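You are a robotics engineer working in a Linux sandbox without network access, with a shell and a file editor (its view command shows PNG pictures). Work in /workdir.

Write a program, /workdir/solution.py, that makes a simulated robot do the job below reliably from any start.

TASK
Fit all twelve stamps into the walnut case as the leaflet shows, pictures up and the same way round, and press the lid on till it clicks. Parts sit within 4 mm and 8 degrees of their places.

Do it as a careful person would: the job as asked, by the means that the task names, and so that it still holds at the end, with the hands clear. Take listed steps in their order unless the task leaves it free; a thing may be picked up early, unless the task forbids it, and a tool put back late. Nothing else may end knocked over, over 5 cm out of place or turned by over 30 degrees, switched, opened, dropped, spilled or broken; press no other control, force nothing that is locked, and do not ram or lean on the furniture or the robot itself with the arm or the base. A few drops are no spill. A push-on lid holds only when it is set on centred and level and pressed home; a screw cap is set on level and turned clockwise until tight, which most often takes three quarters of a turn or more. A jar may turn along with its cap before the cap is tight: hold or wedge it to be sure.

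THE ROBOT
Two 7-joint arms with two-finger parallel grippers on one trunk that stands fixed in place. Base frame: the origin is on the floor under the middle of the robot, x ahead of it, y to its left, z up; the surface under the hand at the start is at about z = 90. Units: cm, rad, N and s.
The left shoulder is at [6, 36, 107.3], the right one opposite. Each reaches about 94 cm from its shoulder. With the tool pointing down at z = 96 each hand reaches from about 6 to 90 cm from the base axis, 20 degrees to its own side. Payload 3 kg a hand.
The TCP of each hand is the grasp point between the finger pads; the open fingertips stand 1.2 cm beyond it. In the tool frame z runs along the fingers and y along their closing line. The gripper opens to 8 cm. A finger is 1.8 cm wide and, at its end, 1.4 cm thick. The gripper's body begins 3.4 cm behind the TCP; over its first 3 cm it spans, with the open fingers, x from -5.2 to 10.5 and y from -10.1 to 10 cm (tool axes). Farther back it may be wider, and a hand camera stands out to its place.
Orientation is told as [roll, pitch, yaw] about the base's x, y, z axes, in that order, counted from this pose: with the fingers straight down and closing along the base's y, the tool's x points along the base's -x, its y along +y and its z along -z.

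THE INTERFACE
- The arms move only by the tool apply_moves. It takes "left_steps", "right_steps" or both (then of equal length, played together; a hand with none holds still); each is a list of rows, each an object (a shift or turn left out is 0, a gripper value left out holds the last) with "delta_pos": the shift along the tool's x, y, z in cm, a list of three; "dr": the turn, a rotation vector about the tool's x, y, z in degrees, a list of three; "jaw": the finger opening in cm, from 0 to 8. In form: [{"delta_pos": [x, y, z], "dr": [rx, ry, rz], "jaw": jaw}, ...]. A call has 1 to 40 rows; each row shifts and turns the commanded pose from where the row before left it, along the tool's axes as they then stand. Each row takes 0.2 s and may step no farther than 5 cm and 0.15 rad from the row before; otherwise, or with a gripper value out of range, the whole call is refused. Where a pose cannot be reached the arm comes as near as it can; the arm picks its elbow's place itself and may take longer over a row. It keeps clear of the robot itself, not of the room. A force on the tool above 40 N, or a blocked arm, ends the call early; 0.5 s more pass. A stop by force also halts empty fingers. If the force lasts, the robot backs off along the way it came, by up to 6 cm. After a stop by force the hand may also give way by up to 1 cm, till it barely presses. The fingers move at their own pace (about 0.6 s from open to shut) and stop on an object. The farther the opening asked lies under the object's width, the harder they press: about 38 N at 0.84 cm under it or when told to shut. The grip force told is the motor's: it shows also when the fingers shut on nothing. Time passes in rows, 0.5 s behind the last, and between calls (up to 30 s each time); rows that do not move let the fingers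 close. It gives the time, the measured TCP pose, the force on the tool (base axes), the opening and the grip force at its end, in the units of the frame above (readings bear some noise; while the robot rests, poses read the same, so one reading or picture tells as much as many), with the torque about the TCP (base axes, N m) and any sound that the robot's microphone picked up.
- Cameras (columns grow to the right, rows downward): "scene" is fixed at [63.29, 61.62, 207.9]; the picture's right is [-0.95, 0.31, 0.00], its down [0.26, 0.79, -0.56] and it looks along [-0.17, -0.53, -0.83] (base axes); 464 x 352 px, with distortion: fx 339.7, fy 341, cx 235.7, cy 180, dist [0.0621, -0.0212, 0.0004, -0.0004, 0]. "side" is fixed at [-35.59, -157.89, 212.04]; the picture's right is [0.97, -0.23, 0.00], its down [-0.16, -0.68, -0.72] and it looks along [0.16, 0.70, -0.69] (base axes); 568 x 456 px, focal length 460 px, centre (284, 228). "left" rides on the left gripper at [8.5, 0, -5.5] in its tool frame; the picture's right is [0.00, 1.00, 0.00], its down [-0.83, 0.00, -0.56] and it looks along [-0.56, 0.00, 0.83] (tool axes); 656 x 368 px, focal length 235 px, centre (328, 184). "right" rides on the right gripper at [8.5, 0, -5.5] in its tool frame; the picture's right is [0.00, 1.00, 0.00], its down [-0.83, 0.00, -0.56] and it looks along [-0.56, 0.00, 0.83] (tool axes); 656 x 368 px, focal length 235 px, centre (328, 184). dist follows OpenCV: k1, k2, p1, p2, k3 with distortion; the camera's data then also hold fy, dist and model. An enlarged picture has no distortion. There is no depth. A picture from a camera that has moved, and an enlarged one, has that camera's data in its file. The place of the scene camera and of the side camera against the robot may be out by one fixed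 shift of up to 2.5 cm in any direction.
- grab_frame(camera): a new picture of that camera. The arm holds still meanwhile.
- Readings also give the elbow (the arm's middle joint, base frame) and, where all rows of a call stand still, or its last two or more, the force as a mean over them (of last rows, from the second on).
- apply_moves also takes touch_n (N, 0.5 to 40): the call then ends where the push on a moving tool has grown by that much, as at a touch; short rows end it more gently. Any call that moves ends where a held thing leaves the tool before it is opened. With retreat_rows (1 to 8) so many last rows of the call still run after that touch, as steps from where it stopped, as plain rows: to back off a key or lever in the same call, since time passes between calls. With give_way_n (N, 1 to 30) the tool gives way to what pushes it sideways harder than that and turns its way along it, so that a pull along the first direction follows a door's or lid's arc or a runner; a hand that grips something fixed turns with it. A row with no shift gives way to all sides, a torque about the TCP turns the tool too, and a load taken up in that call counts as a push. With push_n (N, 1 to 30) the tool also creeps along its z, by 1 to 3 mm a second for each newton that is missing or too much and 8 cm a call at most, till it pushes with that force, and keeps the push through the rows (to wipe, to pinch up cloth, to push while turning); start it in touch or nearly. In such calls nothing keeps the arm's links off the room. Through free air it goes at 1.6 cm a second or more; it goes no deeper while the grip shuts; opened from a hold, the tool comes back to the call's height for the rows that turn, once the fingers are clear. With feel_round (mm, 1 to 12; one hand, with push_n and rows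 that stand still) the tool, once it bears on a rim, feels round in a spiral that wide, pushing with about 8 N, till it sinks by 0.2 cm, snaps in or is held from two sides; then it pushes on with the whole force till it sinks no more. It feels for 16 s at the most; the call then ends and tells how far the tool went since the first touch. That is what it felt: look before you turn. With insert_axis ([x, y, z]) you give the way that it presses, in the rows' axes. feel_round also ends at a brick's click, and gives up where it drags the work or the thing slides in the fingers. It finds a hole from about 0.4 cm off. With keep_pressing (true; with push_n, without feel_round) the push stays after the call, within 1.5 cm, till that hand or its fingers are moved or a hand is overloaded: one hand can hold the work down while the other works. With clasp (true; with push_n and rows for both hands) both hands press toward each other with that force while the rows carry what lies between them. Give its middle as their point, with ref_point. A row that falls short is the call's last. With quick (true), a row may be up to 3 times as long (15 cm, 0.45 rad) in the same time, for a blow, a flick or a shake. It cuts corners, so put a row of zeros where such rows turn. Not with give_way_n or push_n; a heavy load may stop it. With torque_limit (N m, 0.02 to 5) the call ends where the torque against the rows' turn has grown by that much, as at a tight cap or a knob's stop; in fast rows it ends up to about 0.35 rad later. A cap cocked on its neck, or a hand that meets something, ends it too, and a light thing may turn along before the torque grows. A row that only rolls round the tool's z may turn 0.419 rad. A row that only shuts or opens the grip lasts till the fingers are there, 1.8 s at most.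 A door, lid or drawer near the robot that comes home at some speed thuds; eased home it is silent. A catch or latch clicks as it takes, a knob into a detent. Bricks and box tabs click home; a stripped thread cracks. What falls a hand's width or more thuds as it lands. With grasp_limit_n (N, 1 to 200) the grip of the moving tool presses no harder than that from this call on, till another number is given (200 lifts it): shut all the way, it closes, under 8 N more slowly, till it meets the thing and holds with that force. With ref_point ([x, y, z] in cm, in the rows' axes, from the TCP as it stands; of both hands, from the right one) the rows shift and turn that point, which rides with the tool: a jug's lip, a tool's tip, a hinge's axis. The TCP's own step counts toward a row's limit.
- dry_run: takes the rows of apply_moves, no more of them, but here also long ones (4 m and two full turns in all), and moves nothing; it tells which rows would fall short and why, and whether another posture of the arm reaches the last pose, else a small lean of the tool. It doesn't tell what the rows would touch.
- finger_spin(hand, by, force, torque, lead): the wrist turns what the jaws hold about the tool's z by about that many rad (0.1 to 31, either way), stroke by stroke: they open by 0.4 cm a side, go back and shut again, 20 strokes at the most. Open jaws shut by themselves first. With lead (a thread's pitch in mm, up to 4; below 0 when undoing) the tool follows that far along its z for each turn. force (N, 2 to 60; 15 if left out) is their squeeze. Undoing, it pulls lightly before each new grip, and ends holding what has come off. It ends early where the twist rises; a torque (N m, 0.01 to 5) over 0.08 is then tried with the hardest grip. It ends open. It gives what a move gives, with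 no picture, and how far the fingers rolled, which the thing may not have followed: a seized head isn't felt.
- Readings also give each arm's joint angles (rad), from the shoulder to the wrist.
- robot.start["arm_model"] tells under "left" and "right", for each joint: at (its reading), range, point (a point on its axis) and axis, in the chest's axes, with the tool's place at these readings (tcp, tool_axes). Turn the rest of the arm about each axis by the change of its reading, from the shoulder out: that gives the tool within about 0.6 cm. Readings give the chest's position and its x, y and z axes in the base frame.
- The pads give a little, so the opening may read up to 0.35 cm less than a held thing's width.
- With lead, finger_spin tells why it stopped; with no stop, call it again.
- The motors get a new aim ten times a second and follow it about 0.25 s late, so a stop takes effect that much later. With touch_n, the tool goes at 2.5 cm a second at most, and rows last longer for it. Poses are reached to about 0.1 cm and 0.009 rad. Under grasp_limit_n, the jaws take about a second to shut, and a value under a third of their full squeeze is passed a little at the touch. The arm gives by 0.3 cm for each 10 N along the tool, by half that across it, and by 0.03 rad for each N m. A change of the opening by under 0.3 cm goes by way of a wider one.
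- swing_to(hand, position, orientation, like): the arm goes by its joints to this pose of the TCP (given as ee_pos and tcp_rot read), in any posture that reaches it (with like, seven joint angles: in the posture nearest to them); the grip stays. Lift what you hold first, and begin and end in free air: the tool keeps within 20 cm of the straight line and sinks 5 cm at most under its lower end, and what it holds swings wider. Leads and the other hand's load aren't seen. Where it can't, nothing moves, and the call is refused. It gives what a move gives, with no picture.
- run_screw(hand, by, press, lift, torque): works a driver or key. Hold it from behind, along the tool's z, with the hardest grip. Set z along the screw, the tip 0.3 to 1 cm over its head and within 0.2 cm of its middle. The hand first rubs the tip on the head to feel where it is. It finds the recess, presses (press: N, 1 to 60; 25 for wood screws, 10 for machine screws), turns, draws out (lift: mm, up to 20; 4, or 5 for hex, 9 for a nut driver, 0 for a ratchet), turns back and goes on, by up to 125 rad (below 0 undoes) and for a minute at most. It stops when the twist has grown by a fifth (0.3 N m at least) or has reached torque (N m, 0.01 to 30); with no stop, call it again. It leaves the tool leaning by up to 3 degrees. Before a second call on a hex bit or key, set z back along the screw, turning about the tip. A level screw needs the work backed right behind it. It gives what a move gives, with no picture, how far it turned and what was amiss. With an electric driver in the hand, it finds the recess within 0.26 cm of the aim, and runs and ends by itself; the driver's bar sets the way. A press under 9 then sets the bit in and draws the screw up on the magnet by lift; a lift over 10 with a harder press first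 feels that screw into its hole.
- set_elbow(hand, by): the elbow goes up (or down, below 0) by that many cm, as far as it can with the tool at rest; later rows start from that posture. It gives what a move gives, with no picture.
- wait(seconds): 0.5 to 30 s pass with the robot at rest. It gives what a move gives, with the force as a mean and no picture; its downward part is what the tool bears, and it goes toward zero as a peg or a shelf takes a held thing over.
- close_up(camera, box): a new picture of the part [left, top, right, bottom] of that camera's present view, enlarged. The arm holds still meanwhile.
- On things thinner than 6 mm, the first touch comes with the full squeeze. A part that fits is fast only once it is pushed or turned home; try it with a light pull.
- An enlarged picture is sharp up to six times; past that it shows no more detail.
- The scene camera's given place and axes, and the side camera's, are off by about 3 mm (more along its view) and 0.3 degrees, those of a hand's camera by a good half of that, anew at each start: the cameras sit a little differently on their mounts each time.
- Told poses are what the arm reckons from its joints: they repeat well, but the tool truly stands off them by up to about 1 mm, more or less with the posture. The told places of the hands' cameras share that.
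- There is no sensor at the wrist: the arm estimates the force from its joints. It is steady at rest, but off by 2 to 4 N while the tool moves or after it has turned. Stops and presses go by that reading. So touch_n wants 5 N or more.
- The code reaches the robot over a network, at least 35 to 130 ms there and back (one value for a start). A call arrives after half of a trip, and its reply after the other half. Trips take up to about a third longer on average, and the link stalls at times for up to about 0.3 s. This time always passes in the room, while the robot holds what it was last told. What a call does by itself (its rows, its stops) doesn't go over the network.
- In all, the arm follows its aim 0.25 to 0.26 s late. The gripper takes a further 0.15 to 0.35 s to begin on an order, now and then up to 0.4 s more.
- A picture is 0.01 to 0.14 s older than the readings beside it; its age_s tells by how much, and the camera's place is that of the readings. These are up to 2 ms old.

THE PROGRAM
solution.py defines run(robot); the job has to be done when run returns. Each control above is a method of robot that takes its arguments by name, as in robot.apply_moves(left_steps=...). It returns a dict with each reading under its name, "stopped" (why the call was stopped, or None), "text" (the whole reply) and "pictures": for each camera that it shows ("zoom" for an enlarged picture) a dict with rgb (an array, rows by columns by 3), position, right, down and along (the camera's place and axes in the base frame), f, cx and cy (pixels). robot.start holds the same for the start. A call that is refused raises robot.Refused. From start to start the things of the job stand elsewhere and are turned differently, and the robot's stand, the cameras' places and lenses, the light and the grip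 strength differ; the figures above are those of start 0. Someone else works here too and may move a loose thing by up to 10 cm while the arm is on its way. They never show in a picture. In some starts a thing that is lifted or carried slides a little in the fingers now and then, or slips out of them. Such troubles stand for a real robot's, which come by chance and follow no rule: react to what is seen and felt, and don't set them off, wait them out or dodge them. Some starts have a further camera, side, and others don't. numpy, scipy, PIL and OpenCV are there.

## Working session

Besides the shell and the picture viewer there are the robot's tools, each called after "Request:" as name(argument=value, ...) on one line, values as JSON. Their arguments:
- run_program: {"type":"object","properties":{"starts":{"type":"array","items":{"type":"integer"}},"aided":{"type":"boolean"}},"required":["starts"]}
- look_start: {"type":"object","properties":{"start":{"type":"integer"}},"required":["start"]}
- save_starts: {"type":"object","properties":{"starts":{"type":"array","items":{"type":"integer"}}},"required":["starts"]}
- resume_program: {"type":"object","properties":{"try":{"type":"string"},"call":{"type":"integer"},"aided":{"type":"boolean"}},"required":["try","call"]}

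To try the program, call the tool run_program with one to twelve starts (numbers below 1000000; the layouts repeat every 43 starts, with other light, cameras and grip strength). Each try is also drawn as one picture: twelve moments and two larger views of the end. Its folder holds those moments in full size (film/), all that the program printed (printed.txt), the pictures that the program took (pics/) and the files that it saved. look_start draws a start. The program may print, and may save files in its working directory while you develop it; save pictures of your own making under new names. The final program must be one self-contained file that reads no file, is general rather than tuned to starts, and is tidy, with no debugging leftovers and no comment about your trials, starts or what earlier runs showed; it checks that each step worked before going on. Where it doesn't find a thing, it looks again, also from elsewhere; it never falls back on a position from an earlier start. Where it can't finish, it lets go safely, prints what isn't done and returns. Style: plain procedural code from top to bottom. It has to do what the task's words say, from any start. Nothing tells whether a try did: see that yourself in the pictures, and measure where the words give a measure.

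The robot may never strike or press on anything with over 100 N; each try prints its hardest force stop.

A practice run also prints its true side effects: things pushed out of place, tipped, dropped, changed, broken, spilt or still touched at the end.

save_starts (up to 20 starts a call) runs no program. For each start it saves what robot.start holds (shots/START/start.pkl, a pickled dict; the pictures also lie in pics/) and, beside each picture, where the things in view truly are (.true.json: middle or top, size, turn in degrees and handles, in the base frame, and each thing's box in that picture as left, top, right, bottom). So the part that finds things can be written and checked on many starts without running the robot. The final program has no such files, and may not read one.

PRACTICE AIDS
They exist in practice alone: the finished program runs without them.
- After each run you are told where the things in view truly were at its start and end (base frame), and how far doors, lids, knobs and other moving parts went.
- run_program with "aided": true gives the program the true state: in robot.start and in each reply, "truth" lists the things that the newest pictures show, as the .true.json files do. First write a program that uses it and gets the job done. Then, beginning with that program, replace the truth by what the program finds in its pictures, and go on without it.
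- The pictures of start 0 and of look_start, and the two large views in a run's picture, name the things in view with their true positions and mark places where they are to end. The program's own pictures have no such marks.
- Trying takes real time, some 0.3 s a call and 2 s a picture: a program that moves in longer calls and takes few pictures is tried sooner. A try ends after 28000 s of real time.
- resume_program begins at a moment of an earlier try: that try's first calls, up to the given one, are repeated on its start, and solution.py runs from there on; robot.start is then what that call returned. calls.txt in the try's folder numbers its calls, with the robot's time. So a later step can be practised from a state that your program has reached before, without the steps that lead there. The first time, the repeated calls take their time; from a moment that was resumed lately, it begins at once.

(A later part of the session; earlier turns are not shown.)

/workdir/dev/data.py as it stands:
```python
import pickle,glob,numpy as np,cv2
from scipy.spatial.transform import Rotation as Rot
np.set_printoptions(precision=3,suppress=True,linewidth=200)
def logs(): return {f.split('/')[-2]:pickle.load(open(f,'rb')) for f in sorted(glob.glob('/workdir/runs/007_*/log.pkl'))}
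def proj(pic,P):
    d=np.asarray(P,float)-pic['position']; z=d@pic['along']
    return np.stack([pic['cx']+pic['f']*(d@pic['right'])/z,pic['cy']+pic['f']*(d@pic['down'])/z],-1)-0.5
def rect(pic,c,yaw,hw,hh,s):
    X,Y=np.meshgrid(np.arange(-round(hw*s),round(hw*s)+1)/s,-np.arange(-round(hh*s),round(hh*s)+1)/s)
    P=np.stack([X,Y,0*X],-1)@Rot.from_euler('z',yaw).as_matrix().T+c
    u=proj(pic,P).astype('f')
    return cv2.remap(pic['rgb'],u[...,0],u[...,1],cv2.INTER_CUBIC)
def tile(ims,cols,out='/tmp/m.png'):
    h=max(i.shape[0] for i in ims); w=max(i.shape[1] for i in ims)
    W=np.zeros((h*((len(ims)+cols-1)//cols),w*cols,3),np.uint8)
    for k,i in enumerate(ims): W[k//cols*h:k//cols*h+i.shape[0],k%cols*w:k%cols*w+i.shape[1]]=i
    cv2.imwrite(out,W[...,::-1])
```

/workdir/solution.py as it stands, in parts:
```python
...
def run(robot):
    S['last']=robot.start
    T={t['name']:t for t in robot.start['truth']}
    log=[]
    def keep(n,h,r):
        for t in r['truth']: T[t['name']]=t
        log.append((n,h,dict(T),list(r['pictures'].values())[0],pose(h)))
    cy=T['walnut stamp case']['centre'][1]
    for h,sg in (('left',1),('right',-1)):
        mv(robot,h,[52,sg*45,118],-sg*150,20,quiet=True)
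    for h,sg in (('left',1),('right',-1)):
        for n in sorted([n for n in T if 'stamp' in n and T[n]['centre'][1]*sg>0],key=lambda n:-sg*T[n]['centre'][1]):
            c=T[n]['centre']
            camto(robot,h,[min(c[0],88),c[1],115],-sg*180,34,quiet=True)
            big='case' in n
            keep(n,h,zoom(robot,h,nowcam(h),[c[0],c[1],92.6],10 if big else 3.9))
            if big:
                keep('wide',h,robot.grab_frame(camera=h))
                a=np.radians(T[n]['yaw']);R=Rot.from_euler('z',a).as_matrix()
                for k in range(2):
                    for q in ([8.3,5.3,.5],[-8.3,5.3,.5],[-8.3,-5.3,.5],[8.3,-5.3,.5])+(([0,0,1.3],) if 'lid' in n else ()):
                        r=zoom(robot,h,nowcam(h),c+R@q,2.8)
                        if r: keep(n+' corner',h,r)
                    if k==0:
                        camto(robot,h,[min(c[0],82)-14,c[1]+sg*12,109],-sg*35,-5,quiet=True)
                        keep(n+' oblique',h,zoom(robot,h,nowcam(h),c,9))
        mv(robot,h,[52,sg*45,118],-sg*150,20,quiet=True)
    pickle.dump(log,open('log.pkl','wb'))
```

```bash
cd /workdir/dev; python3 - <<'E'
from data import *
L=logs()
for k in list(L)[:3]:
    for h in ('left','right'):
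        a=np.array([np.r_[e[4][1].T@(e[3]['position']-e[4][0]),e[4][1].T@e[3]['along']] for e in L[k] if e[1]==h]); print(k,h,a.mean(0),a.std(0))
ims=[e[3]['rgb'] for l in L.values() for e in l if e[0]=='wide']
tile([cv2.resize(i[235:368,130:526],None,fx=2,fy=2,interpolation=cv2.INTER_CUBIC) for i in ims[:8]],2)
E
```

```text
007_start0 left [ 8.503  0.01  -5.397 -0.562  0.001  0.827] [0.024 0.034 0.022 0.001 0.001 0.001]
007_start0 right [ 8.488  0.037 -5.429 -0.562  0.001  0.827] [0.155 0.087 0.021 0.001 0.001 0.001]
007_start10 left [ 8.473  0.012 -5.4   -0.562  0.001  0.827] [0.039 0.073 0.027 0.002 0.001 0.001]
007_start10 right [ 8.521  0.001 -5.391 -0.562  0.     0.827] [0.057 0.139 0.012 0.001 0.001 0.001]
007_start11 left [ 8.479  0.01  -5.429 -0.562  0.001  0.827] [0.011 0.049 0.031 0.001 0.001 0.001]
007_start11 right [ 8.412 -0.043 -5.448 -0.562  0.     0.827] [0.119 0.095 0.029 0.001 0.002 0.001]
```

View /tmp/m.png

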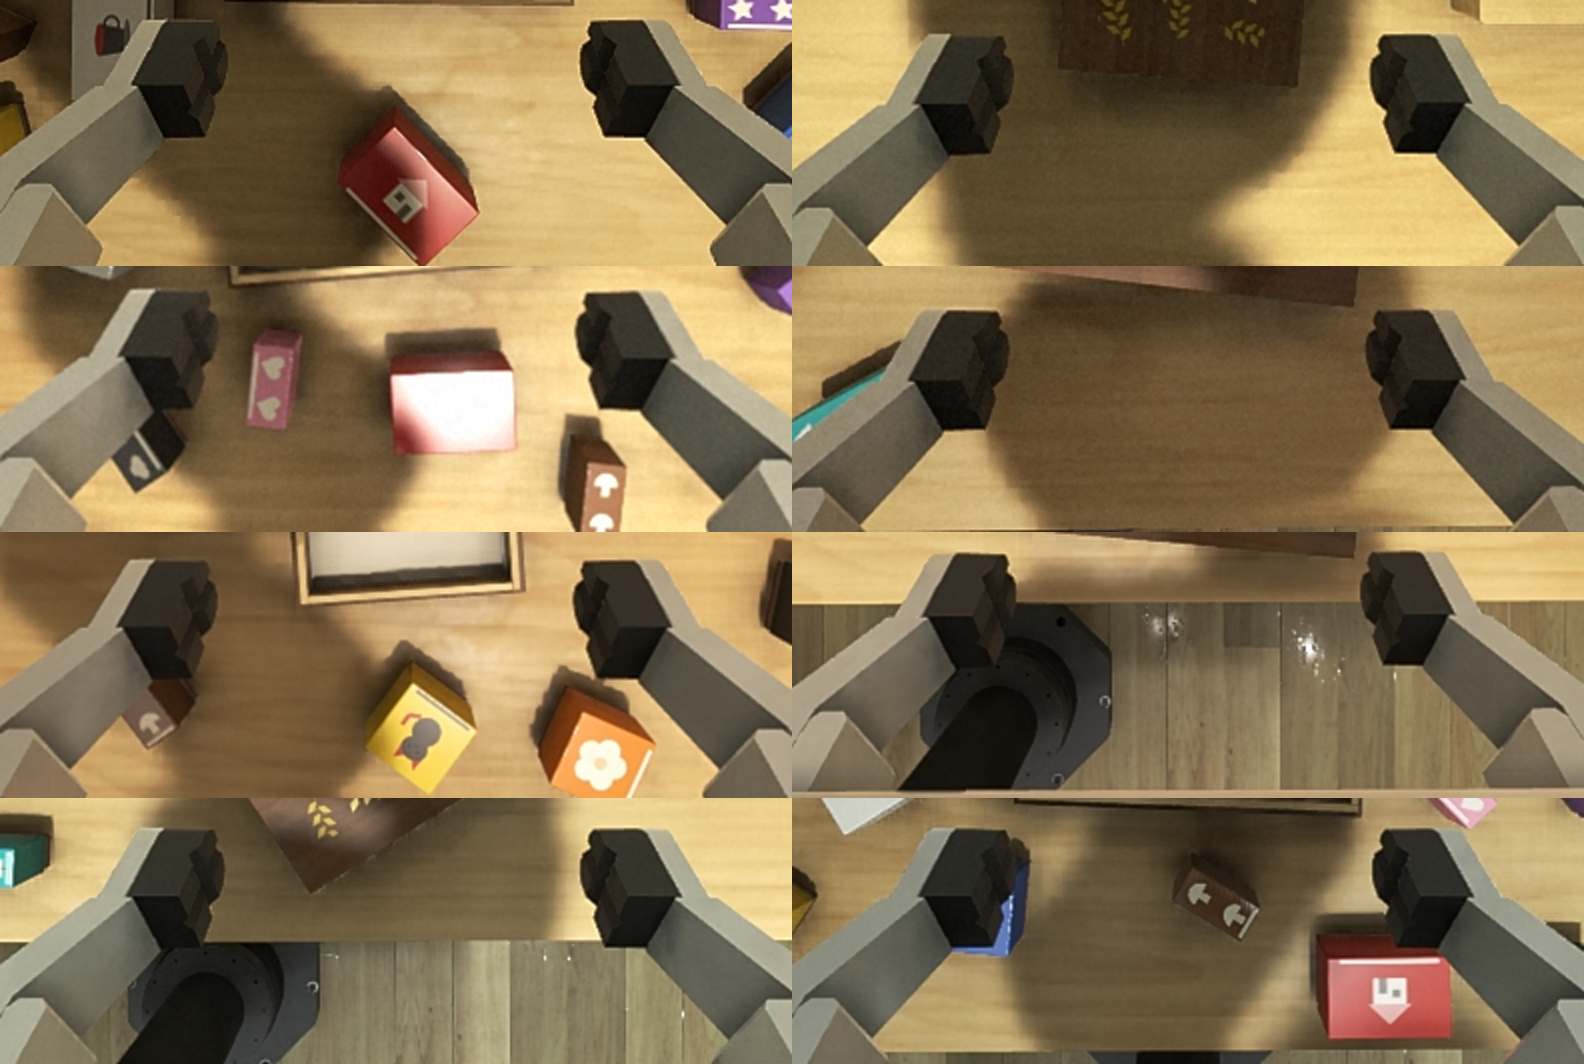

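```bash
cd /workdir/dev
cat > gen.py <<'E'
import pickle,numpy as np
RES,COL=pickle.load(open('prim.pkl','rb'))
g=0.06
for n,(x,P,k,W,H,e,sl) in RES.items():
    tall=H>W; bias=(2*x[4]-.18)
    sc=np.hypot(*x[5:7])*k/(max(W,H)-g) if k>1 else (2*x[3]-bias)/.8/(W-g)
    a=np.arctan2(-x[5],x[6]) if tall else x[2]
    R=np.array([[np.cos(a),-np.sin(a)],[np.sin(a),np.cos(a)]])
    f=lambda q:((q-x[:2])@R)/sc+[0,-(H-g)/2+.2]
    i=7;out=[]
    for col,p in P:
        q=x[i:i+len(p)].reshape(-1,2).copy(); i+=len(p)
        if len(q)==2: q=np.r_[f(q[0]),q[1]/sc]
        else: q=f(q).ravel()
        out.append('("%s", %s)'%(col,np.round(q*100).astype(int).tolist()))
    print('    "%s": ['%n+(',\n'+' '*(9+len(n))).join(out)+'],')
E
python3 gen.py
```

```text
    "house": [("cream", [-79, 34, 78, 34, 78, -96, -78, -96]),
              ("rose", [0, 125, 104, 27, -104, 27]),
              ("slate", [-52, -4, -13, -4, -13, -44, -52, -44]),
              ("slate", [12, -23, 52, -23, 52, -96, 12, -96])],
    "cup": [("dark", [77, 2, 42, 39]),
            ("body", [78, 2, 30, 29]),
            ("dark", [-77, 58, 78, 58, 54, -65, -54, -65]),
            ("red", [0, 60, 78, 21]),
            ("slate", [0, -73, 103, 16])],
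    "bird": [("sky", [-150, 61, -55, 17, -72, -35, -118, -23]),
             ("cream", [0, -11, 88, 66]),
             ("cream", [62, 54, 50, 50]),
             ("sky", [-16, -8, 47, 29]),
             ("amber", [103, 68, 149, 51, 103, 38])],
    "cat": [("red", [-59, 146, -17, 104, -65, 74]),
            ("red", [59, 146, 17, 104, 65, 74]),
            ("red", [60, -80, 105, -57, 105, -4, 127, -4, 127, -70, 70, -98]),
            ("dark", [0, -44, 71, 72]),
            ("dark", [0, 54, 68, 57])],
    "flower": [("cream", [-50, 66, 56, 55]),
               ("cream", [33, 78, 55, 56]),
               ("cream", [69, 3, 56, 56]),
               ("cream", [11, -54, 56, 56]),
               ("cream", [-64, -17, 56, 55]),
               ("peach", [0, 15, 31, 31])],
    "leaf": [("cream", [-13, 46, -10, 17, -34, -4, -37, 20]),
             ("cream", [75, 71, 78, 42, 54, 22, 51, 46]),
             ("cream", [-12, 5, 18, -1, 31, -27, -2, -17]),
             ("cream", [32, 17, 63, 12, 75, -13, 42, -5]),
             ("sage", [31, 58, 34, 30, 11, 9, 7, 33]),
             ("sage", [-56, -9, -26, -14, -13, -39, -46, -31])],
    "tree": [("cream", [0, 64, 31, 5, 5, 31, 42, -19, 25, -14, 53, -45, -53, -45, -24, -14, -42, -19, -11, 22, -28, 7])],
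    "toadstool": [("cream", [56, -7, 15, -7, 20, -55, -20, -55, -15, -7, -56, -7, -49, 19, -31, 42, 0, 52, 29, 43, 48, 24])],
    "heart": [("cream", [-16, -52, -23, -34, -50, 11, -53, 36, -39, 54, -18, 58, -1, 48, 7, 31, 21, 42, 46, 42, 63, 15, 48, -12, -1, -41])],
    "star": [("cream", [-11, 71, 15, 35, 58, 37, 32, 2, 46, -38, 5, -24, -30, -52, -27, -8, -64, 17, -23, 29])],
    "apple": [("cream", [0, -3, 45, 44]),
              ("green", [9, 65, 42, 65, 25, 38, 1, 36])],
    "cloud": [("cream", [0, 13, 36, 33]),
              ("cream", [-35, -3, 26, 24]),
              ("cream", [35, -3, 26, 24]),
              ("cream", [0, -10, 22, 21])],
```

```bash
cd /workdir/dev; mkdir -p src; cat > src/00_head.py <<'E'
"""Fit the twelve stamps into the walnut case as the leaflet shows, then press the lid on.

Lengths are in cm and angles in rad. A pose is a 4x4 matrix, in the base frame unless
its name says otherwise. A box is a pair of its middle's pose and its half sizes.
"""
import cv2
import numpy as np
from scipy import ndimage
from scipy.spatial.transform import Rotation

# ---------------------------------------------------------------- the stamp set

# The leaflet, in the order of its steps: each stamp's middle in the case and its cell.
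# The case's x runs to the right of the pictures and its y toward their tops.
LEAFLET = {
    "house": ((-5, 3), (6, 4)), "leaf": ((5, 4), (6, 2)),
    "cat": ((6, 1), (4, 4)), "bird": ((0, 3), (4, 4)),
    "tree": ((-7, -2), (2, 6)), "toadstool": ((3, 1), (2, 4)),
    "apple": ((6, -2), (4, 2)), "heart": ((-4, 0), (4, 2)),
    "flower": ((-4, -3), (4, 4)), "star": ((0, 0), (4, 2)),
    "cloud": ((6, -4), (4, 2)), "cup": ((1, -3), (6, 4)),
}
COLOURS = {
    "house": (110, 34, 25), "leaf": (45, 72, 33), "cat": (128, 101, 22), "bird": (34, 53, 88),
    "tree": (28, 82, 73), "toadstool": (69, 44, 22), "apple": (76, 74, 67), "heart": (141, 83, 87),
    "flower": (136, 73, 17), "star": (68, 45, 83), "cloud": (29, 28, 25), "cup": (138, 129, 109),
    "cream": (150, 141, 114), "dark": (38, 33, 26), "red": (97, 29, 20), "rose": (138, 91, 80),
    "slate": (69, 64, 53), "sky": (91, 101, 114), "amber": (133, 85, 31), "peach": (147, 112, 73),
    "sage": (91, 106, 75), "green": (52, 66, 33), "gold": (128, 104, 40), "rubber": (30, 28, 25),
    "walnut": (56, 38, 26), "maple": (126, 102, 64), "felt": (122, 114, 96), "counter": (116, 90, 52),
}
# The print on each stamp, in tenths of a mm: ellipses (x, y, rx, ry) and polygons.
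# Narrow stamps repeat it once in every 2 cm, and all have a bar under it.
PRINTS = {
    "house": [("cream", [-78, 34, 78, 34, 78, -96, -78, -96]),
              ("rose", [0, 125, 104, 27, -104, 27]),
              ("slate", [-52, -4, -13, -4, -13, -44, -52, -44]),
              ("slate", [12, -23, 52, -23, 52, -96, 12, -96])],
    "leaf": [("cream", [-13, 46, -10, 17, -34, -4, -37, 20]),
             ("cream", [75, 71, 78, 42, 54, 22, 51, 46]),
             ("cream", [-12, 5, 18, -1, 31, -27, -2, -17]),
             ("cream", [32, 17, 63, 12, 75, -13, 42, -5]),
             ("sage", [31, 58, 34, 30, 11, 9, 7, 33]),
             ("sage", [-56, -9, -26, -14, -13, -39, -46, -31])],
    "cat": [("red", [-59, 146, -17, 104, -65, 74]), ("red", [59, 146, 17, 104, 65, 74]),
            ("red", [60, -80, 105, -57, 105, -4, 127, -4, 127, -70, 70, -98]),
            ("dark", [0, -44, 71, 72]), ("dark", [0, 54, 68, 57])],
    "bird": [("sky", [-150, 61, -55, 17, -72, -35, -118, -23]),
             ("cream", [0, -11, 88, 66]), ("cream", [62, 54, 50, 50]),
             ("sky", [-16, -8, 47, 29]), ("amber", [103, 68, 149, 51, 103, 38])],
    "tree": [("cream", [0, 64, 30, 7, -30, 7]), ("cream", [0, 38, 42, -19, -42, -19]),
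             ("cream", [0, 13, 53, -45, -53, -45])],
    "toadstool": [("cream", [15, -5, 20, -55, -20, -55, -15, -5]),
                  ("cream", [56, -7, -56, -7, -49, 21, -30, 43, 0, 52, 30, 43, 49, 21])],
    "apple": [("cream", [0, -3, 45, 44]), ("green", [9, 65, 42, 65, 25, 38, 1, 36])],
    "heart": [("cream", [-16, -52, -23, -34, -50, 11, -53, 36, -39, 54, -18, 58, -1, 48,
                         7, 31, 21, 42, 46, 42, 63, 15, 48, -12, -1, -41])],
    "flower": [("cream", [-50, 66, 56, 56]), ("cream", [33, 78, 56, 56]), ("cream", [69, 3, 56, 56]),
               ("cream", [11, -54, 56, 56]), ("cream", [-64, -17, 56, 56]), ("peach", [0, 15, 31, 31])],
    "star": [("cream", [-11, 71, 15, 35, 58, 37, 32, 2, 46, -38, 5, -24, -30, -52, -27, -8,
                        -64, 17, -23, 29])],
    "cloud": [("cream", [0, 13, 36, 33]), ("cream", [-35, -3, 26, 24]),
              ("cream", [35, -3, 26, 24]), ("cream", [0, -10, 22, 21])],
    "cup": [("dark", [78, 2, 41, 39]), ("cup", [78, 2, 30, 29]),
            ("dark", [-78, 58, 78, 58, 54, -65, -54, -65]),
            ("red", [0, 60, 78, 21]), ("slate", [0, -73, 103, 16])],
}
STAMP_HEIGHT, STAMP_PLAY = 2.6, 0.06

# ---------------------------------------------------------------- the robot

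COUNTER_Z = 90.0
SIDE = {"left": 1, "right": -1}
FINGERS_DOWN = np.diag([-1.0, 1.0, -1.0])
CAMERA_MOUNT = np.array([[0, -0.8277, -0.5611, 8.5], [1, 0, 0, 0], [0, -0.5611, 0.8277, -5.4], [0, 0, 0, 1]])

E
cat > src/10_geom.py <<'E'

# ---------------------------------------------------------------- geometry

def make_pose(position, rotation=None):
    pose = np.eye(4)
    pose[:3, 3] = position
    if rotation is not None:
        pose[:3, :3] = rotation
    return pose


def level_pose(position, yaw):
    c, s = np.cos(yaw), np.sin(yaw)
    return make_pose(position, [[c, -s, 0], [s, c, 0], [0, 0, 1]])


def nudge(change):
    """The pose for a shift and a rotation vector, six numbers in all."""
    return make_pose(change[:3], Rotation.from_rotvec(change[3:]).as_matrix())


def shifted(pose, by):
    return make_pose(by) @ pose


def raised(pose, by):
    return shifted(pose, (0, 0, by))


def inverse(pose):
    return make_pose(-pose[:3, :3].T @ pose[:3, 3], pose[:3, :3].T)


def carry(pose, points):
    return np.asarray(points, float) @ pose[:3, :3].T + pose[:3, 3]


def yaw_of(pose):
    return np.arctan2(-pose[0, 1], pose[1, 1])


def tilt_of(pose):
    return np.arccos(np.clip(pose[2, 2], -1, 1))


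def wrap(angle, period=2 * np.pi):
    return (angle + period / 2) % period - period / 2


def unit(vectors):
    return vectors / (np.linalg.norm(vectors, axis=-1, keepdims=True) + 1e-12)


def grid(*axes):
    """All combinations of the axes' values, one to a row."""
    return np.stack(np.meshgrid(*axes, indexing="ij"), -1).reshape(-1, len(axes)).astype(float)


def make_box(pose, low, high):
    low, high = np.array(low, float), np.array(high, float)
    return pose @ make_pose((low + high) / 2), abs(high - low) / 2


def hidden(eye, points, boxes):
    """Which points have a box between them and the eye."""
    blocked = np.zeros(len(points), bool)
    for pose, half in boxes:
        start = carry(inverse(pose), eye)
        way = (points - eye) @ pose[:3, :3] + 1e-9
        a, b = (-half - start) / way, (half - start) / way
        enter, leave = np.minimum(a, b).max(1), np.maximum(a, b).min(1)
        blocked |= (enter < leave) & (enter < 0.995) & (leave > 0)
    return blocked

E
cat > src/20_models.py <<'E'

# ---------------------------------------------------------------- models of the things
# A model is a set of colour edges. Each row holds a point, the edge's direction there,
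# the direction across it, and the colours behind and ahead of it in that direction.

def polygon(numbers):
    values = np.array(numbers, float) / 100
    if len(values) > 4:
        return values.reshape(-1, 2)
    angles = np.linspace(0, 2 * np.pi, 40, endpoint=False)
    return values[:2] + np.c_[np.cos(angles), np.sin(angles)] * values[2:]


def walk(corners, spacing):
    """Evenly spaced points along a line of corners, and its direction at each."""
    legs = np.diff(corners, axis=0)
    ends = np.r_[0, np.cumsum(np.linalg.norm(legs, axis=1))]
    marks = np.arange(spacing / 2, ends[-1], spacing)
    leg = np.searchsorted(ends, marks) - 1
    along = unit(legs)[leg]
    return corners[leg] + along * (marks - ends[leg])[:, None], along


def edge_rows(points, along, across, behind, ahead):
    return np.hstack([np.broadcast_to(part, points.shape) for part in (points, along, across, behind, ahead)])


def flat_model(shapes, half, ground, spacing):
    """A printed face at z = 0: its edges, and a blurred grid of its colours for coarse searches."""
    scale = 100
    size = np.round(2 * half * scale).astype(int) + 1
    face = np.full((size[1], size[0], 3), COLOURS[ground], np.uint8)
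    for colour, corners in shapes:
        cv2.fillPoly(face, [np.round((corners + half) * scale).astype(np.int32)], COLOURS[colour])
    rows = []
    for _, corners in shapes:
        points, along = walk(np.c_[np.vstack([corners, corners[:1]]), np.zeros(len(corners) + 1)], spacing)
        across = np.cross(along, (0, 0, 1))
        sides = [face[tuple(np.round(((points + d * across)[:, :2] + half) * scale).astype(int).T[::-1])]
                 for d in (-0.025, 0.025)]
        clear = np.linalg.norm(tone(sides[0]) - tone(sides[1]), axis=1) > 0.45
        rows.append(edge_rows(points, along, across, *sides)[clear])
    pitch = np.sqrt(half.prod()) / 8
    spots = grid(*[np.linspace(0.2 - h, h - 0.2, int(2 * h / pitch)) for h in half], [0])
    blurred = cv2.GaussianBlur(face, (0, 0), 0.09 * scale)
    shades = blurred[tuple(np.round((spots[:, :2] + half) * scale).astype(int).T[::-1])]
    return {"edges": np.vstack(rows), "spots": spots, "shades": tone(shades), "solids": []}


def stamp_half(name):
    return (np.array(LEAFLET[name][1]) - STAMP_PLAY) / 2


def stamp_model(name):
    """A stamp, with the origin in the middle of its top."""
    half = stamp_half(name)
    count = max(LEAFLET[name][1]) // 2 if min(half) < 1 else 1
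    stride = 2 * half / count * (half == half.max())
    bar = np.array([[1, 1], [-1, 1], [-1, -1], [1, -1]]) * (0.8 * half[0], 0.09) + (0, 0.2 - half[1])
    shapes = [("dark" if name in ("cat", "cup") else "cream", bar)]
    for k in np.arange(count) - (count - 1) / 2:
        shapes += [(colour, polygon(numbers) + k * stride) for colour, numbers in PRINTS[name]]
    return flat_model(shapes, half, name, 0.09)


def ring_edges(half, z, outward, upward, behind, ahead):
    """The edges of a level rectangle, without its corners."""
    rows = []
    for out in np.array([[1.0, 0, 0], [0, 1, 0], [-1, 0, 0], [0, -1, 0]]):
        middle, span = out * (*half, 0) + (0, 0, z), np.cross((0, 0, 1), out) * (*(half - 0.5), 0)
        points, along = walk(np.array([middle - span, middle + span]), 0.4)
        rows.append(edge_rows(points, along, out * outward + (0, 0, upward), COLOURS[behind], COLOURS[ahead]))
    return np.vstack(rows)


def finger_boxes(hand_pose, opening, margin=0.0):
    boxes = []
    for side in (-1, 1):
        for x, inner, outer, top, tip in ((0.92, 0.0, 1.45, -0.9, 1.25), (1.1, 0.6, 2.7, -4.6, -0.7)):
            boxes.append(make_box(hand_pose, (-x - margin, side * (opening / 2 + inner - margin), top),
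                                  (x + margin, side * (opening / 2 + outer + margin), tip + margin)))
    return boxes

E
cat > src/30_vision.py <<'E'

# ---------------------------------------------------------------- measuring in pictures

def tone(rgb):
    """Colours on a log scale, where a shadow only adds a constant."""
    return np.log(np.asarray(rgb, np.float32) + 8)


def make_view(picture, mount, opening):
    """A hand camera's picture with the camera's and the hand's pose."""
    axes = np.c_[picture["right"], picture["down"], picture["along"]]
    told = make_pose(picture["position"], Rotation.from_matrix(axes).as_matrix())
    hand = told @ inverse(CAMERA_MOUNT)
    return {"rgb": np.asarray(picture["rgb"], np.float32), "camera": hand @ mount, "hand": hand,
            "f": picture["f"], "centre": np.array([picture["cx"], picture["cy"]]) - 0.5,
            "blinds": finger_boxes(hand, opening, 0.12)}


def project(view, points):
    local = carry(inverse(view["camera"]), points)
    return view["centre"] + view["f"] * local[..., :2] / np.maximum(local[..., 2:], 0.5)


def in_frame(view, pixels, border=3):
    return ((pixels > border) & (pixels < np.array(view["rgb"].shape[1::-1]) - 1 - border)).all(-1)


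def in_sight(view, points, boxes=()):
    return in_frame(view, project(view, points)) & ~hidden(view["camera"][:3, 3], points, [*view["blinds"], *boxes])


def sample(image, pixels):
    return cv2.remap(image, pixels.astype(np.float32), None, cv2.INTER_LINEAR, borderMode=cv2.BORDER_REPLICATE)


def match_edges(view, model, pose, reach, boxes):
    """Seek each visible edge of the model up to `reach` to either side of where the pose puts it.

    Gives the number of visible edges and, for those found, rows of the model's point, the
    picture's normal, the found pixel and the pixels to a cm.
    """
    edges = model["edges"]
    points = carry(pose, edges[:, :3])
    solids = [(pose @ middle, half) for middle, half in model["solids"]]
    keep = in_sight(view, points, [*boxes, *solids])
    edges, points = edges[keep], points[keep]
    if len(edges) < 4:
        return 0, np.zeros((0, 8))
    pixels = project(view, points)
    along, across = [project(view, points + 0.05 * edges[:, k:k + 3] @ pose[:3, :3].T) - pixels for k in (3, 6)]
    along = unit(along)
    normal = along[:, ::-1] * (1, -1)
    normal *= np.sign((normal * across).sum(1, keepdims=True))
    zoom = view["f"] / carry(inverse(view["camera"]), points)[:, 2]
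    span = np.maximum(reach * zoom, 1.6)
    steps = np.arange(-np.ceil(span.max()) - 5, np.ceil(span.max()) + 5.1, 0.5)
    line = pixels[:, None] + steps[:, None] * normal[:, None]
    profile = sum(sample(view["rgb"], line + k * along[:, None]) for k in (-0.8, 0, 0.8)) / 3

    # The likeliest place is where the colour changes in the way that the model says.
    expected = tone(edges[:, 12:15]) - tone(edges[:, 9:12])
    shades = tone(profile)
    change = np.roll(shades, -3, 1) - np.roll(shades, 3, 1)
    agreement = (change * unit(expected)[:, None]).sum(2)
    stray = np.linalg.norm(change - agreement[..., None] * unit(expected)[:, None], axis=2)
    score = (agreement - 0.7 * stray) / np.linalg.norm(expected, axis=1, keepdims=True)
    score *= np.where(abs(steps) <= span[:, None], 1 - 0.3 * (steps / span[:, None]) ** 2, 0)
    best = steps[score.argmax(1)]

    # The exact place is the middle of the slope there.
    contrast = (profile * unit(edges[:, 12:15] - edges[:, 9:12])[:, None]).sum(2)
    slope = np.maximum(np.gradient(contrast, axis=1), 0) ** 2 + 1e-9
    for _ in range(4):
        weight = slope * np.exp(-0.5 * ((steps - best[:, None]) / 1.1) ** 2)
        best = (weight * steps).sum(1) / weight.sum(1)
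    found = score.max(1) > 0.16
    return len(edges), np.c_[edges[:, :3], normal, pixels + best[:, None] * normal, zoom][found]


def edge_misfits(view, matches, pose):
    """How far found edges lie from the model's (cm), and how a nudge of the pose changes that."""
    to_camera = inverse(view["camera"]) @ pose
    local = carry(to_camera, matches[:, :3])
    normal, ray = matches[:, 3:5], local[:, :2] / local[:, 2:]
    misfit = ((matches[:, 5:7] - view["centre"] - view["f"] * ray) * normal).sum(1) / matches[:, 7]
    pull = np.c_[normal, -(normal * ray).sum(1)] @ to_camera[:3, :3]
    return misfit, np.c_[pull, np.cross(matches[:, :3], pull)]


def fit(views, model, guess, doubt, reach=0.3, boxes=()):
    """Refine a pose by the model's edges. `doubt` is how unsure the guess is, along and about its axes.

    Gives the pose, the share of visible edges that agree, the share that is visible, and how
    unsure the pose still is.
    """
    pose, prior = guess, np.diag(1 / np.square(doubt))
    reaches = [r for r in (1.0, 0.6, 0.4, 0.25, 0.15) if r < reach]
    for reach in [reach, *reaches, 0.09, 0.06]:
        counts, matches = zip(*[match_edges(view, model, pose, reach, boxes) for view in views])
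        noise = 0.012 + 0.3 / np.vstack(matches)[:, 7]
        if len(noise) < 12:
            return {"pose": guess, "match": 0.0, "seen": max(counts) / len(model["edges"]), "doubt": doubt}
        for slack in reach * np.array([0.6, 0.4, 0.25, 0.15]):
            misfit, pull = map(np.concatenate, zip(*[edge_misfits(v, m, pose) for v, m in zip(views, matches)]))
            weight = 1 / (1 + (misfit / np.maximum(slack, 2 * noise)) ** 2) ** 2 / (1.5 * noise) ** 2
            back = inverse(pose) @ guess
            back = np.r_[back[:3, 3], Rotation.from_matrix(back[:3, :3]).as_rotvec()]
            spread = np.linalg.inv(pull.T @ (pull * weight[:, None]) + prior)
            pose = pose @ nudge(spread @ (pull.T @ (weight * misfit) + prior @ back))
    return {"pose": pose, "match": (abs(misfit) < 2.2 * noise).sum() / sum(counts),
            "seen": max(counts) / len(model["edges"]), "doubt": np.sqrt(np.diag(spread))}

E
cat > build.sh <<'E'
#!/bin/bash
cd /workdir/dev; cat src/*.py > sol.py
E
chmod +x build.sh; ./build.sh; cat > t1.py <<'E'
from data import *
from sol import *
import time
L=logs(); M={n:stamp_model(n) for n in LEAFLET}
print({n:(len(m['edges']),len(m['spots'])) for n,m in M.items()})
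Z={}
t0=time.time()
for k,l in L.items():
    for h in SIDE:
        o=[]
        for e in l:
            n=e[0].split()[0]
            if n in LEAFLET and e[1]==h:
                t=e[2][e[0]]; g=level_pose([*t['centre'][:2],92.6],np.radians(t['yaw']))
                v=make_view(e[3],CAMERA_MOUNT,8)
                r=fit([v],M[n],g,[1,1,1,.004,.004,.2],.5); d=r['pose'][:3,3]-g[:3,3]
                o.append((n,d,r['match']))
        m=np.median([x[1] for x in o],0)
        print(k,h,m,' '.join('%s %.2f/%.2f'%(n,d[2]-m[2],q) for n,d,q in o))
        for n,d,q in o: Z.setdefault(n,[]).append(d-m)
print(time.time()-t0)
for n in Z: print(n,np.mean(Z[n],0),np.std(Z[n],0))
E
python3 t1.py
```

```text
{'house': (253, 247), 'leaf': (332, 243), 'cat': (207, 256), 'bird': (203, 256), 'tree': (167, 243), 'toadstool': (125, 242), 'apple': (159, 242), 'heart': (154, 242), 'flower': (192, 256), 'star': (169, 242), 'cloud': (146, 242), 'cup': (248, 247)}
007_start0 left [ 0.192 -0.228 -0.217] cloud -0.05/1.00 cat 0.12/1.00 toadstool 0.00/1.00 apple -0.03/0.99 leaf 0.70/0.38 cup 0.01/1.00 house -0.01/1.00
007_start0 right [-0.117 -0.154 -0.08 ] tree 0.03/0.93 bird 0.00/1.00 star -0.01/1.00 flower 0.12/0.99 heart -0.09/0.99
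007_start10 left [ 0.146 -0.034 -0.043] leaf -0.04/1.00 cat 0.01/1.00 apple 0.00/0.99 cup -0.02/1.00 cloud 0.01/1.00 heart -0.06/0.99 house 0.05/1.00
007_start10 right [-0.285 -0.141 -0.086] tree 0.00/0.93 star -0.00/1.00 flower -0.00/0.99 bird 0.04/1.00
007_start11 left [ 0.032 -0.07  -0.086] apple -0.01/0.99 toadstool -0.05/0.98 cup 0.05/1.00 leaf 0.00/1.00 cat 0.08/0.99
007_start11 right [-0.055  0.094 -0.503] bird 0.03/1.00 tree 0.00/0.93 house 0.11/1.00 cloud 0.01/1.00 star -0.03/1.00 heart -0.04/0.99 flower -0.02/1.00
007_start2 left [ 0.006 -0.027  0.023] cloud -0.10/1.00 leaf 0.05/1.00 apple -0.01/0.99 cat 0.01/1.00 cup 0.06/1.00 bird -0.03/1.00
007_start2 right [ 0.001 -0.288 -0.142] flower -0.01/1.00 star -0.04/1.00 tree -0.02/0.93 heart 0.01/0.99 house 0.01/1.00 toadstool 0.02/1.00
007_start24 left [ 0.018 -0.189 -0.521] apple -0.01/0.99 leaf -0.03/1.00 cat 0.04/0.99 cup 0.01/1.00
007_start24 right [-0.221  0.169 -0.449] tree 0.02/0.93 house 0.08/1.00 star -0.04/1.00 heart -0.05/1.00 flower -0.02/1.00 cloud 0.02/1.00 toadstool -0.06/1.00 bird 0.02/1.00
007_start8 left [-0.001  0.307 -0.251] leaf -0.00/1.00 cup 0.05/1.00 cat 0.10/0.99 cloud 0.00/1.00 apple -0.01/0.99
007_start8 right [ 0.063 -0.059  0.095] tree -0.02/0.93 house 0.04/1.00 flower 0.01/1.00 star -0.06/1.00 heart 0.01/0.99 toadstool 0.00/1.00 bird -0.03/1.00
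2.3479952812194824
cloud [ 0.003 -0.036 -0.017] [0.023 0.035 0.045]
cat [-0.033  0.018  0.059] [0.043 0.023 0.04 ]
toadstool [ 0.017  0.04  -0.017] [0.024 0.039 0.03 ]
apple [-0.013 -0.009 -0.011] [0.055 0.039 0.009]
leaf [-0.036  0.027  0.114] [0.175 0.041 0.264]
cup [-0.023 -0.025  0.025] [0.05  0.035 0.029]
house [ 0.009 -0.044  0.045] [0.031 0.024 0.042]
tree [-0.022 -0.02   0.001] [0.036 0.043 0.018]
bird [-0.015  0.016  0.004] [0.04  0.018 0.028]
star [-0.02  -0.009 -0.028] [0.025 0.032 0.02 ]
flower [0.024 0.017 0.014] [0.023 0.047 0.05 ]
heart [ 0.007 -0.004 -0.037] [0.016 0.028 0.036]
```

```bash
cd /workdir/dev; cat > t2.py <<'E'
from data import *
from sol import *
from scipy.optimize import least_squares
px=np.array([(588,293),(636,293),(668,358),(642,408),(600,408),(590,372),(577,350),(576,322)],float)
V=((px-[0,266])/2+[130,235]-[328,184])*9.5/234.8+[0,.13]
def tipmodel(V):
    rows=[]
    for s in (1,-1):
        c=np.c_[np.vstack([V,V[:1]])*[s,1],np.full(len(V)+1,9.5)]
        p,a=walk(c,.08); rows.append(edge_rows(p,a,np.cross(a,(0,0,s)),COLOURS['rubber'],(100,88,66)))
    return {'edges':np.vstack(rows),'solids':[]}
vs={}
for s in range(31):
    st=pickle.load(open(f'../shots/{s}/start.pkl','rb'))
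    for h in SIDE:
        v=make_view(st['pictures'][h],CAMERA_MOUNT,8); v['camera']=np.eye(4); v['blinds']=[]; vs[s,h]=v
for it in range(4):
    m=tipmodel(V); R={k:fit([v],m,np.eye(4),[1,1,1,1e-4,1e-4,1e-4],.6) for k,v in vs.items()}
    D=np.array([r['pose'][:3,3] for r in R.values()]); print(D.mean(0),D.std(0),np.percentile([r['match'] for r in R.values()],[0,10,50]))
    E=[]
    for k,v in vs.items():
        _,mm=match_edges(v,m,R[k]['pose'],.1,[]); d=R[k]['pose'][:3,3]-D.mean(0)*[0,1,1]
        q=(mm[:,5:7]-v['centre'])/v['f']*(9.5+d[2])-d[:2]; q[:,0]=abs(q[:,0]); E.append(q)
    E=np.vstack(E)
    def res(x):
        a=x.reshape(-1,2); b=np.roll(a,-1,0)-a; t=np.clip(((E[:,None]-a)*b).sum(2)/(b*b).sum(1),0,1)
        return np.r_[np.linalg.norm(E[:,None]-a-t[...,None]*b,axis=2).min(1),(x-V.ravel())*.1]
    V=least_squares(res,V.ravel(),loss='soft_l1',f_scale=.02).x.reshape(-1,2)
print(np.round(V.ravel()*100).astype(int).tolist())
for s in (0,10,11,2,24,8):
    for h in SIDE: print(s,h,R[s,h]['pose'][:3,3],R[s,h]['match'])
E
python3 t2.py
```

```text
[-0.001 -0.078  0.037] [0.107 0.099 0.243] [0.517 0.552 0.622]
[-0.003 -0.    -0.   ] [0.102 0.109 0.223] [0.893 0.928 0.969]
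[-0.003  0.     0.   ] [0.102 0.109 0.222] [0.888 0.933 0.961]
[-0.003  0.    -0.   ] [0.102 0.109 0.222] [0.893 0.944 0.966]
[381, 266, 486, 264, 555, 389, 488, 505, 401, 501, 382, 413, 366, 394, 356, 344]
0 left [ 0.174 -0.161  0.049] 0.9887640449438202
0 right [ 0.084  0.11  -0.081] 0.9662921348314607
10 left [ 0.01  -0.103 -0.084] 0.9775280898876404
10 right [-0.014  0.297 -0.098] 0.9831460674157303
11 left [-0.025 -0.024 -0.056] 0.9831460674157303
11 right [ 0.013 -0.095  0.314] 0.949438202247191
2 left [ 0.089  0.028 -0.141] 0.9662921348314607
2 right [ 0.141  0.036 -0.05 ] 0.9775280898876404
24 left [ 0.18  -0.043  0.368] 0.9606741573033708
24 right [-0.103  0.079  0.34 ] 0.9044943820224719
8 left [-0.273  0.1    0.059] 0.9438202247191011
8 right [-0.107 -0.096 -0.241] 0.9775280898876404
```

```bash
cd /workdir/dev; sed -i 's/STAMP_HEIGHT, STAMP_PLAY = 2.6, 0.06/STAMP_HEIGHT, STAMP_PLAY = 2.6, 0.08/' src/00_head.py
sed -i '$ d' src/00_head.py; cat >> src/00_head.py <<'E'
# The outline of an open finger's black tip, in tenths of a mm on a plane before the hand's camera.
TIP_OUTLINE, TIP_DEPTH = [381, 266, 486, 264, 555, 389, 488, 505, 401, 501, 382, 413, 366, 394, 356, 344], 9.5

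E
cat >> src/20_models.py <<'E'

def fingertip_model():
    """Both open fingertips, in the camera's frame."""
    rows = []
    for side in (1, -1):
        outline = polygon(TIP_OUTLINE + TIP_OUTLINE[:2]) * (side, 1)
        points, along = walk(np.c_[outline, np.full(len(outline), TIP_DEPTH)], 0.08)
        rows.append(edge_rows(points, along, np.cross(along, (0, 0, side)), COLOURS["rubber"], (100, 88, 66)))
    return {"edges": np.vstack(rows), "solids": []}

E
./build.sh; cat >> data.py <<'E'
def mounts(s):
    import sol
    st=pickle.load(open(f'/workdir/shots/{s}/start.pkl','rb')); out={}
    for h in ('left','right'):
        v=sol.make_view(st['pictures'][h],sol.CAMERA_MOUNT,8); v['camera']=np.eye(4); v['blinds']=[]
        out[h]=sol.CAMERA_MOUNT@sol.inverse(sol.fit([v],sol.fingertip_model(),np.eye(4),[1,1,1,1e-4,1e-4,1e-4],.6)['pose'])
    return out
E
cat > t3.py <<'E'
from data import *
from sol import *
from scipy.optimize import least_squares
L=logs()
# (d from 8x5, z, outward, upward, behind, ahead)
RINGS=[[.1,.4,1,1,'felt','walnut'],[.1,1.4,0,1,'walnut','maple'],[.1,2,-1,1,'maple','felt'],[.45,2,1,1,'maple','walnut'],[.45,1.4,1,-1,'maple','walnut'],[.8,1.4,1,1,'walnut','counter'],[.8,0,1,-1,'walnut','counter']]
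def model(r,eye):
    e=ring_edges(np.array([8,5])+r[0],*r[1:]); out=np.cross(e[:,3:6],[0,0,1]); d=eye-e[:,:3]; t=(d*out).sum(1)/d[:,2]
    lo,hi={0:(-9,-.15),1:(-9,-.15),2:(0,9),3:(-.4,0),4:(0.1,9),5:(-.4,0),6:(0.05,9)}[r_i(r)]
    return {'edges':e[(t>lo)&(t<hi)],'solids':[]}
def r_i(r): return [i for i,q in enumerate(RINGS) if q is r][0]
G=[]
for k,l in L.items():
    mt=mounts(int(k[9:])); gs={}
    for e in l:
        if e[0].startswith('walnut'):
            t=e[2]['walnut stamp case']; key=tuple(np.round(e[4][0]))
            gs.setdefault(key,[level_pose([*t['centre'][:2],90],np.radians(t['yaw'])),[],k])[1].append(make_view(e[3],mt[e[1]],8))
    G+=list(gs.values())
G0=[g[0].copy() for g in G]; X=np.zeros((len(G),6))
for reach in (.3,.25,.15,.1,.08):
    Ms=[]
    for j,(p,vs,k) in enumerate(G):
        for v in vs:
            for i,r in enumerate(RINGS):
                n,m=match_edges(v,model(r,carry(inverse(p),v['camera'][:3,3])),p,reach,[])
                if len(m):
                    out=np.where((abs(abs(m[:,0])-8-r[0])<1e-6)[:,None],np.sign(m[:,:3])*[1,0,0],np.sign(m[:,:3])*[0,1,0]); Ms.append((j,i,v,m,out,n))
    def res(x,split=False):
        P=[G0[j]@nudge(x[14+6*j:20+6*j]) for j in range(len(G))]; o=[]
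        for j,i,v,m,out,n in Ms:
            q=m.copy(); q[:,:3]+=out*x[2*i]+[0,0,x[2*i+1]]; o.append(edge_misfits(v,q,P[j])[0])
        if split: return o
        return np.r_[np.concatenate(o),(x[14:].reshape(-1,6)*[.1,.1,.3,2,2,.1]).ravel()]
    x=least_squares(res,np.r_[np.zeros(14),X.ravel()],loss='cauchy',f_scale=max(.015,reach/5),max_nfev=15).x
    X=x[14:].reshape(-1,6); o=res(x,True)
    for j in range(len(G)): G[j][0]=G0[j]@nudge(X[j])
    for i,r in enumerate(RINGS): r[0]+=x[2*i]; r[1]+=x[2*i+1]
for i,r in enumerate(RINGS):
    a=np.concatenate([q for q,m in zip(o,Ms) if m[1]==i]); print(np.round(r[:2],3),r[2:],len(a),sum(m[5] for m in Ms if m[1]==i),np.percentile(abs(a),[50,80,95]))
print(np.c_[X[:,:3],np.degrees(X[:,3:])])
E
time python3 t3.py
```

```text
[0.038 0.506] [1, 1, 'felt', 'walnut'] 1444 1766 [0.012 0.038 0.119]
[0.202 1.168] [0, 1, 'walnut', 'maple'] 1767 1803 [0.021 0.09  0.111]
[-0.097  1.67 ] [-1, 1, 'maple', 'felt'] 362 497 [0.029 0.051 0.156]
[0.403 1.874] [1, 1, 'maple', 'walnut'] 1339 1356 [0.006 0.013 0.022]
[0.297 1.127] [1, -1, 'maple', 'walnut'] 543 543 [0.009 0.018 0.062]
[0.819 1.245] [1, 1, 'walnut', 'counter'] 1279 1430 [0.007 0.018 0.079]
[ 0.531 -0.689] [1, -1, 'walnut', 'counter'] 452 513 [0.007 0.019 0.097]
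[[ 0.118  0.036  0.013 -0.071 -0.057  0.44 ]
 [ 0.127  0.064 -0.1    0.184  0.318  0.501]
 [ 0.053  0.038 -0.003 -0.03  -0.138 -0.315]
 [-0.078  0.005  0.102  0.081 -0.065 -0.138]
 [-0.037  0.139  0.014 -0.011  0.023  0.171]
 [ 0.042  0.059  0.046 -0.299  0.092  0.275]
 [ 0.073  0.072 -0.031  0.242 -0.242 -0.288]
 [ 0.215  0.022  0.032 -0.35   0.198 -0.222]
 [-0.012 -0.184  0.015  0.002  0.1    0.038]
 [ 0.011 -0.181 -0.01   0.036  0.015 -0.005]
 [ 0.086 -0.06  -0.052  0.016  0.124 -0.544]
 [ 0.135 -0.06  -0.056  0.064  0.096 -0.549]]
real	1m41.599s
user	1m50.812s
sys	0m0.698s
```

```bash
cd /workdir/dev; sed -n '1,/^G0=/p' t3.py > t4.py; cat >> t4.py <<'E'
X=np.array([[.118,.036,.44],[.127,.064,.5],[.053,.038,-.31],[-.03,.005,-.14],[-.037,.139,.17],[.042,.059,.27],[.073,.072,-.29],[.215,.022,-.22],[-.012,-.184,0.04],[.011,-.181,0],[.086,-.06,-.54],[.135,-.06,-.55]])
rows=[]
for j,(p,vs,k) in enumerate(G):
    if j not in (8,9,10,11,4,5): continue
    p=p@level_pose([*X[j,:2],0],np.radians(X[j,2]))
    for out in np.array([[1.,0,0],[0,1,0],[-1,0,0],[0,-1,0]]):
        al=np.cross([0,0,1],out); d=np.arange(-1.6,2.4,.004); eye=carry(inverse(p),vs[0]['camera'][:3,3]); t=(eye-out*[8,5,0])@out/(eye[2]-1)
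        for v in sorted(vs,key=lambda v:-v['f']):
            P=out*[8,5,0]+[0,0,1]+al*[8,5,0]-np.linspace(.7,1.5,22)[:,None,None]*al+d[:,None]*out
            u=project(v,carry(p,P))
            if in_frame(v,u).mean()>.85:
                im=sample(v['rgb'],u); im=(im*230/im.max()).astype('u1'); cv2.putText(im,'%.2f %d'%(t,j),(0,15),0,.5,(255,0,0)); rows.append((t,im)); break
im=np.vstack([r[1] for r in sorted(rows,key=lambda r:r[0])])
for x in range(0,1000,100): im[::4,x]=(0,0,255)
tile([cv2.resize(im,None,fx=1.5,fy=1.5)],1)
E
python3 t4.py
```

```text
(no output)
```

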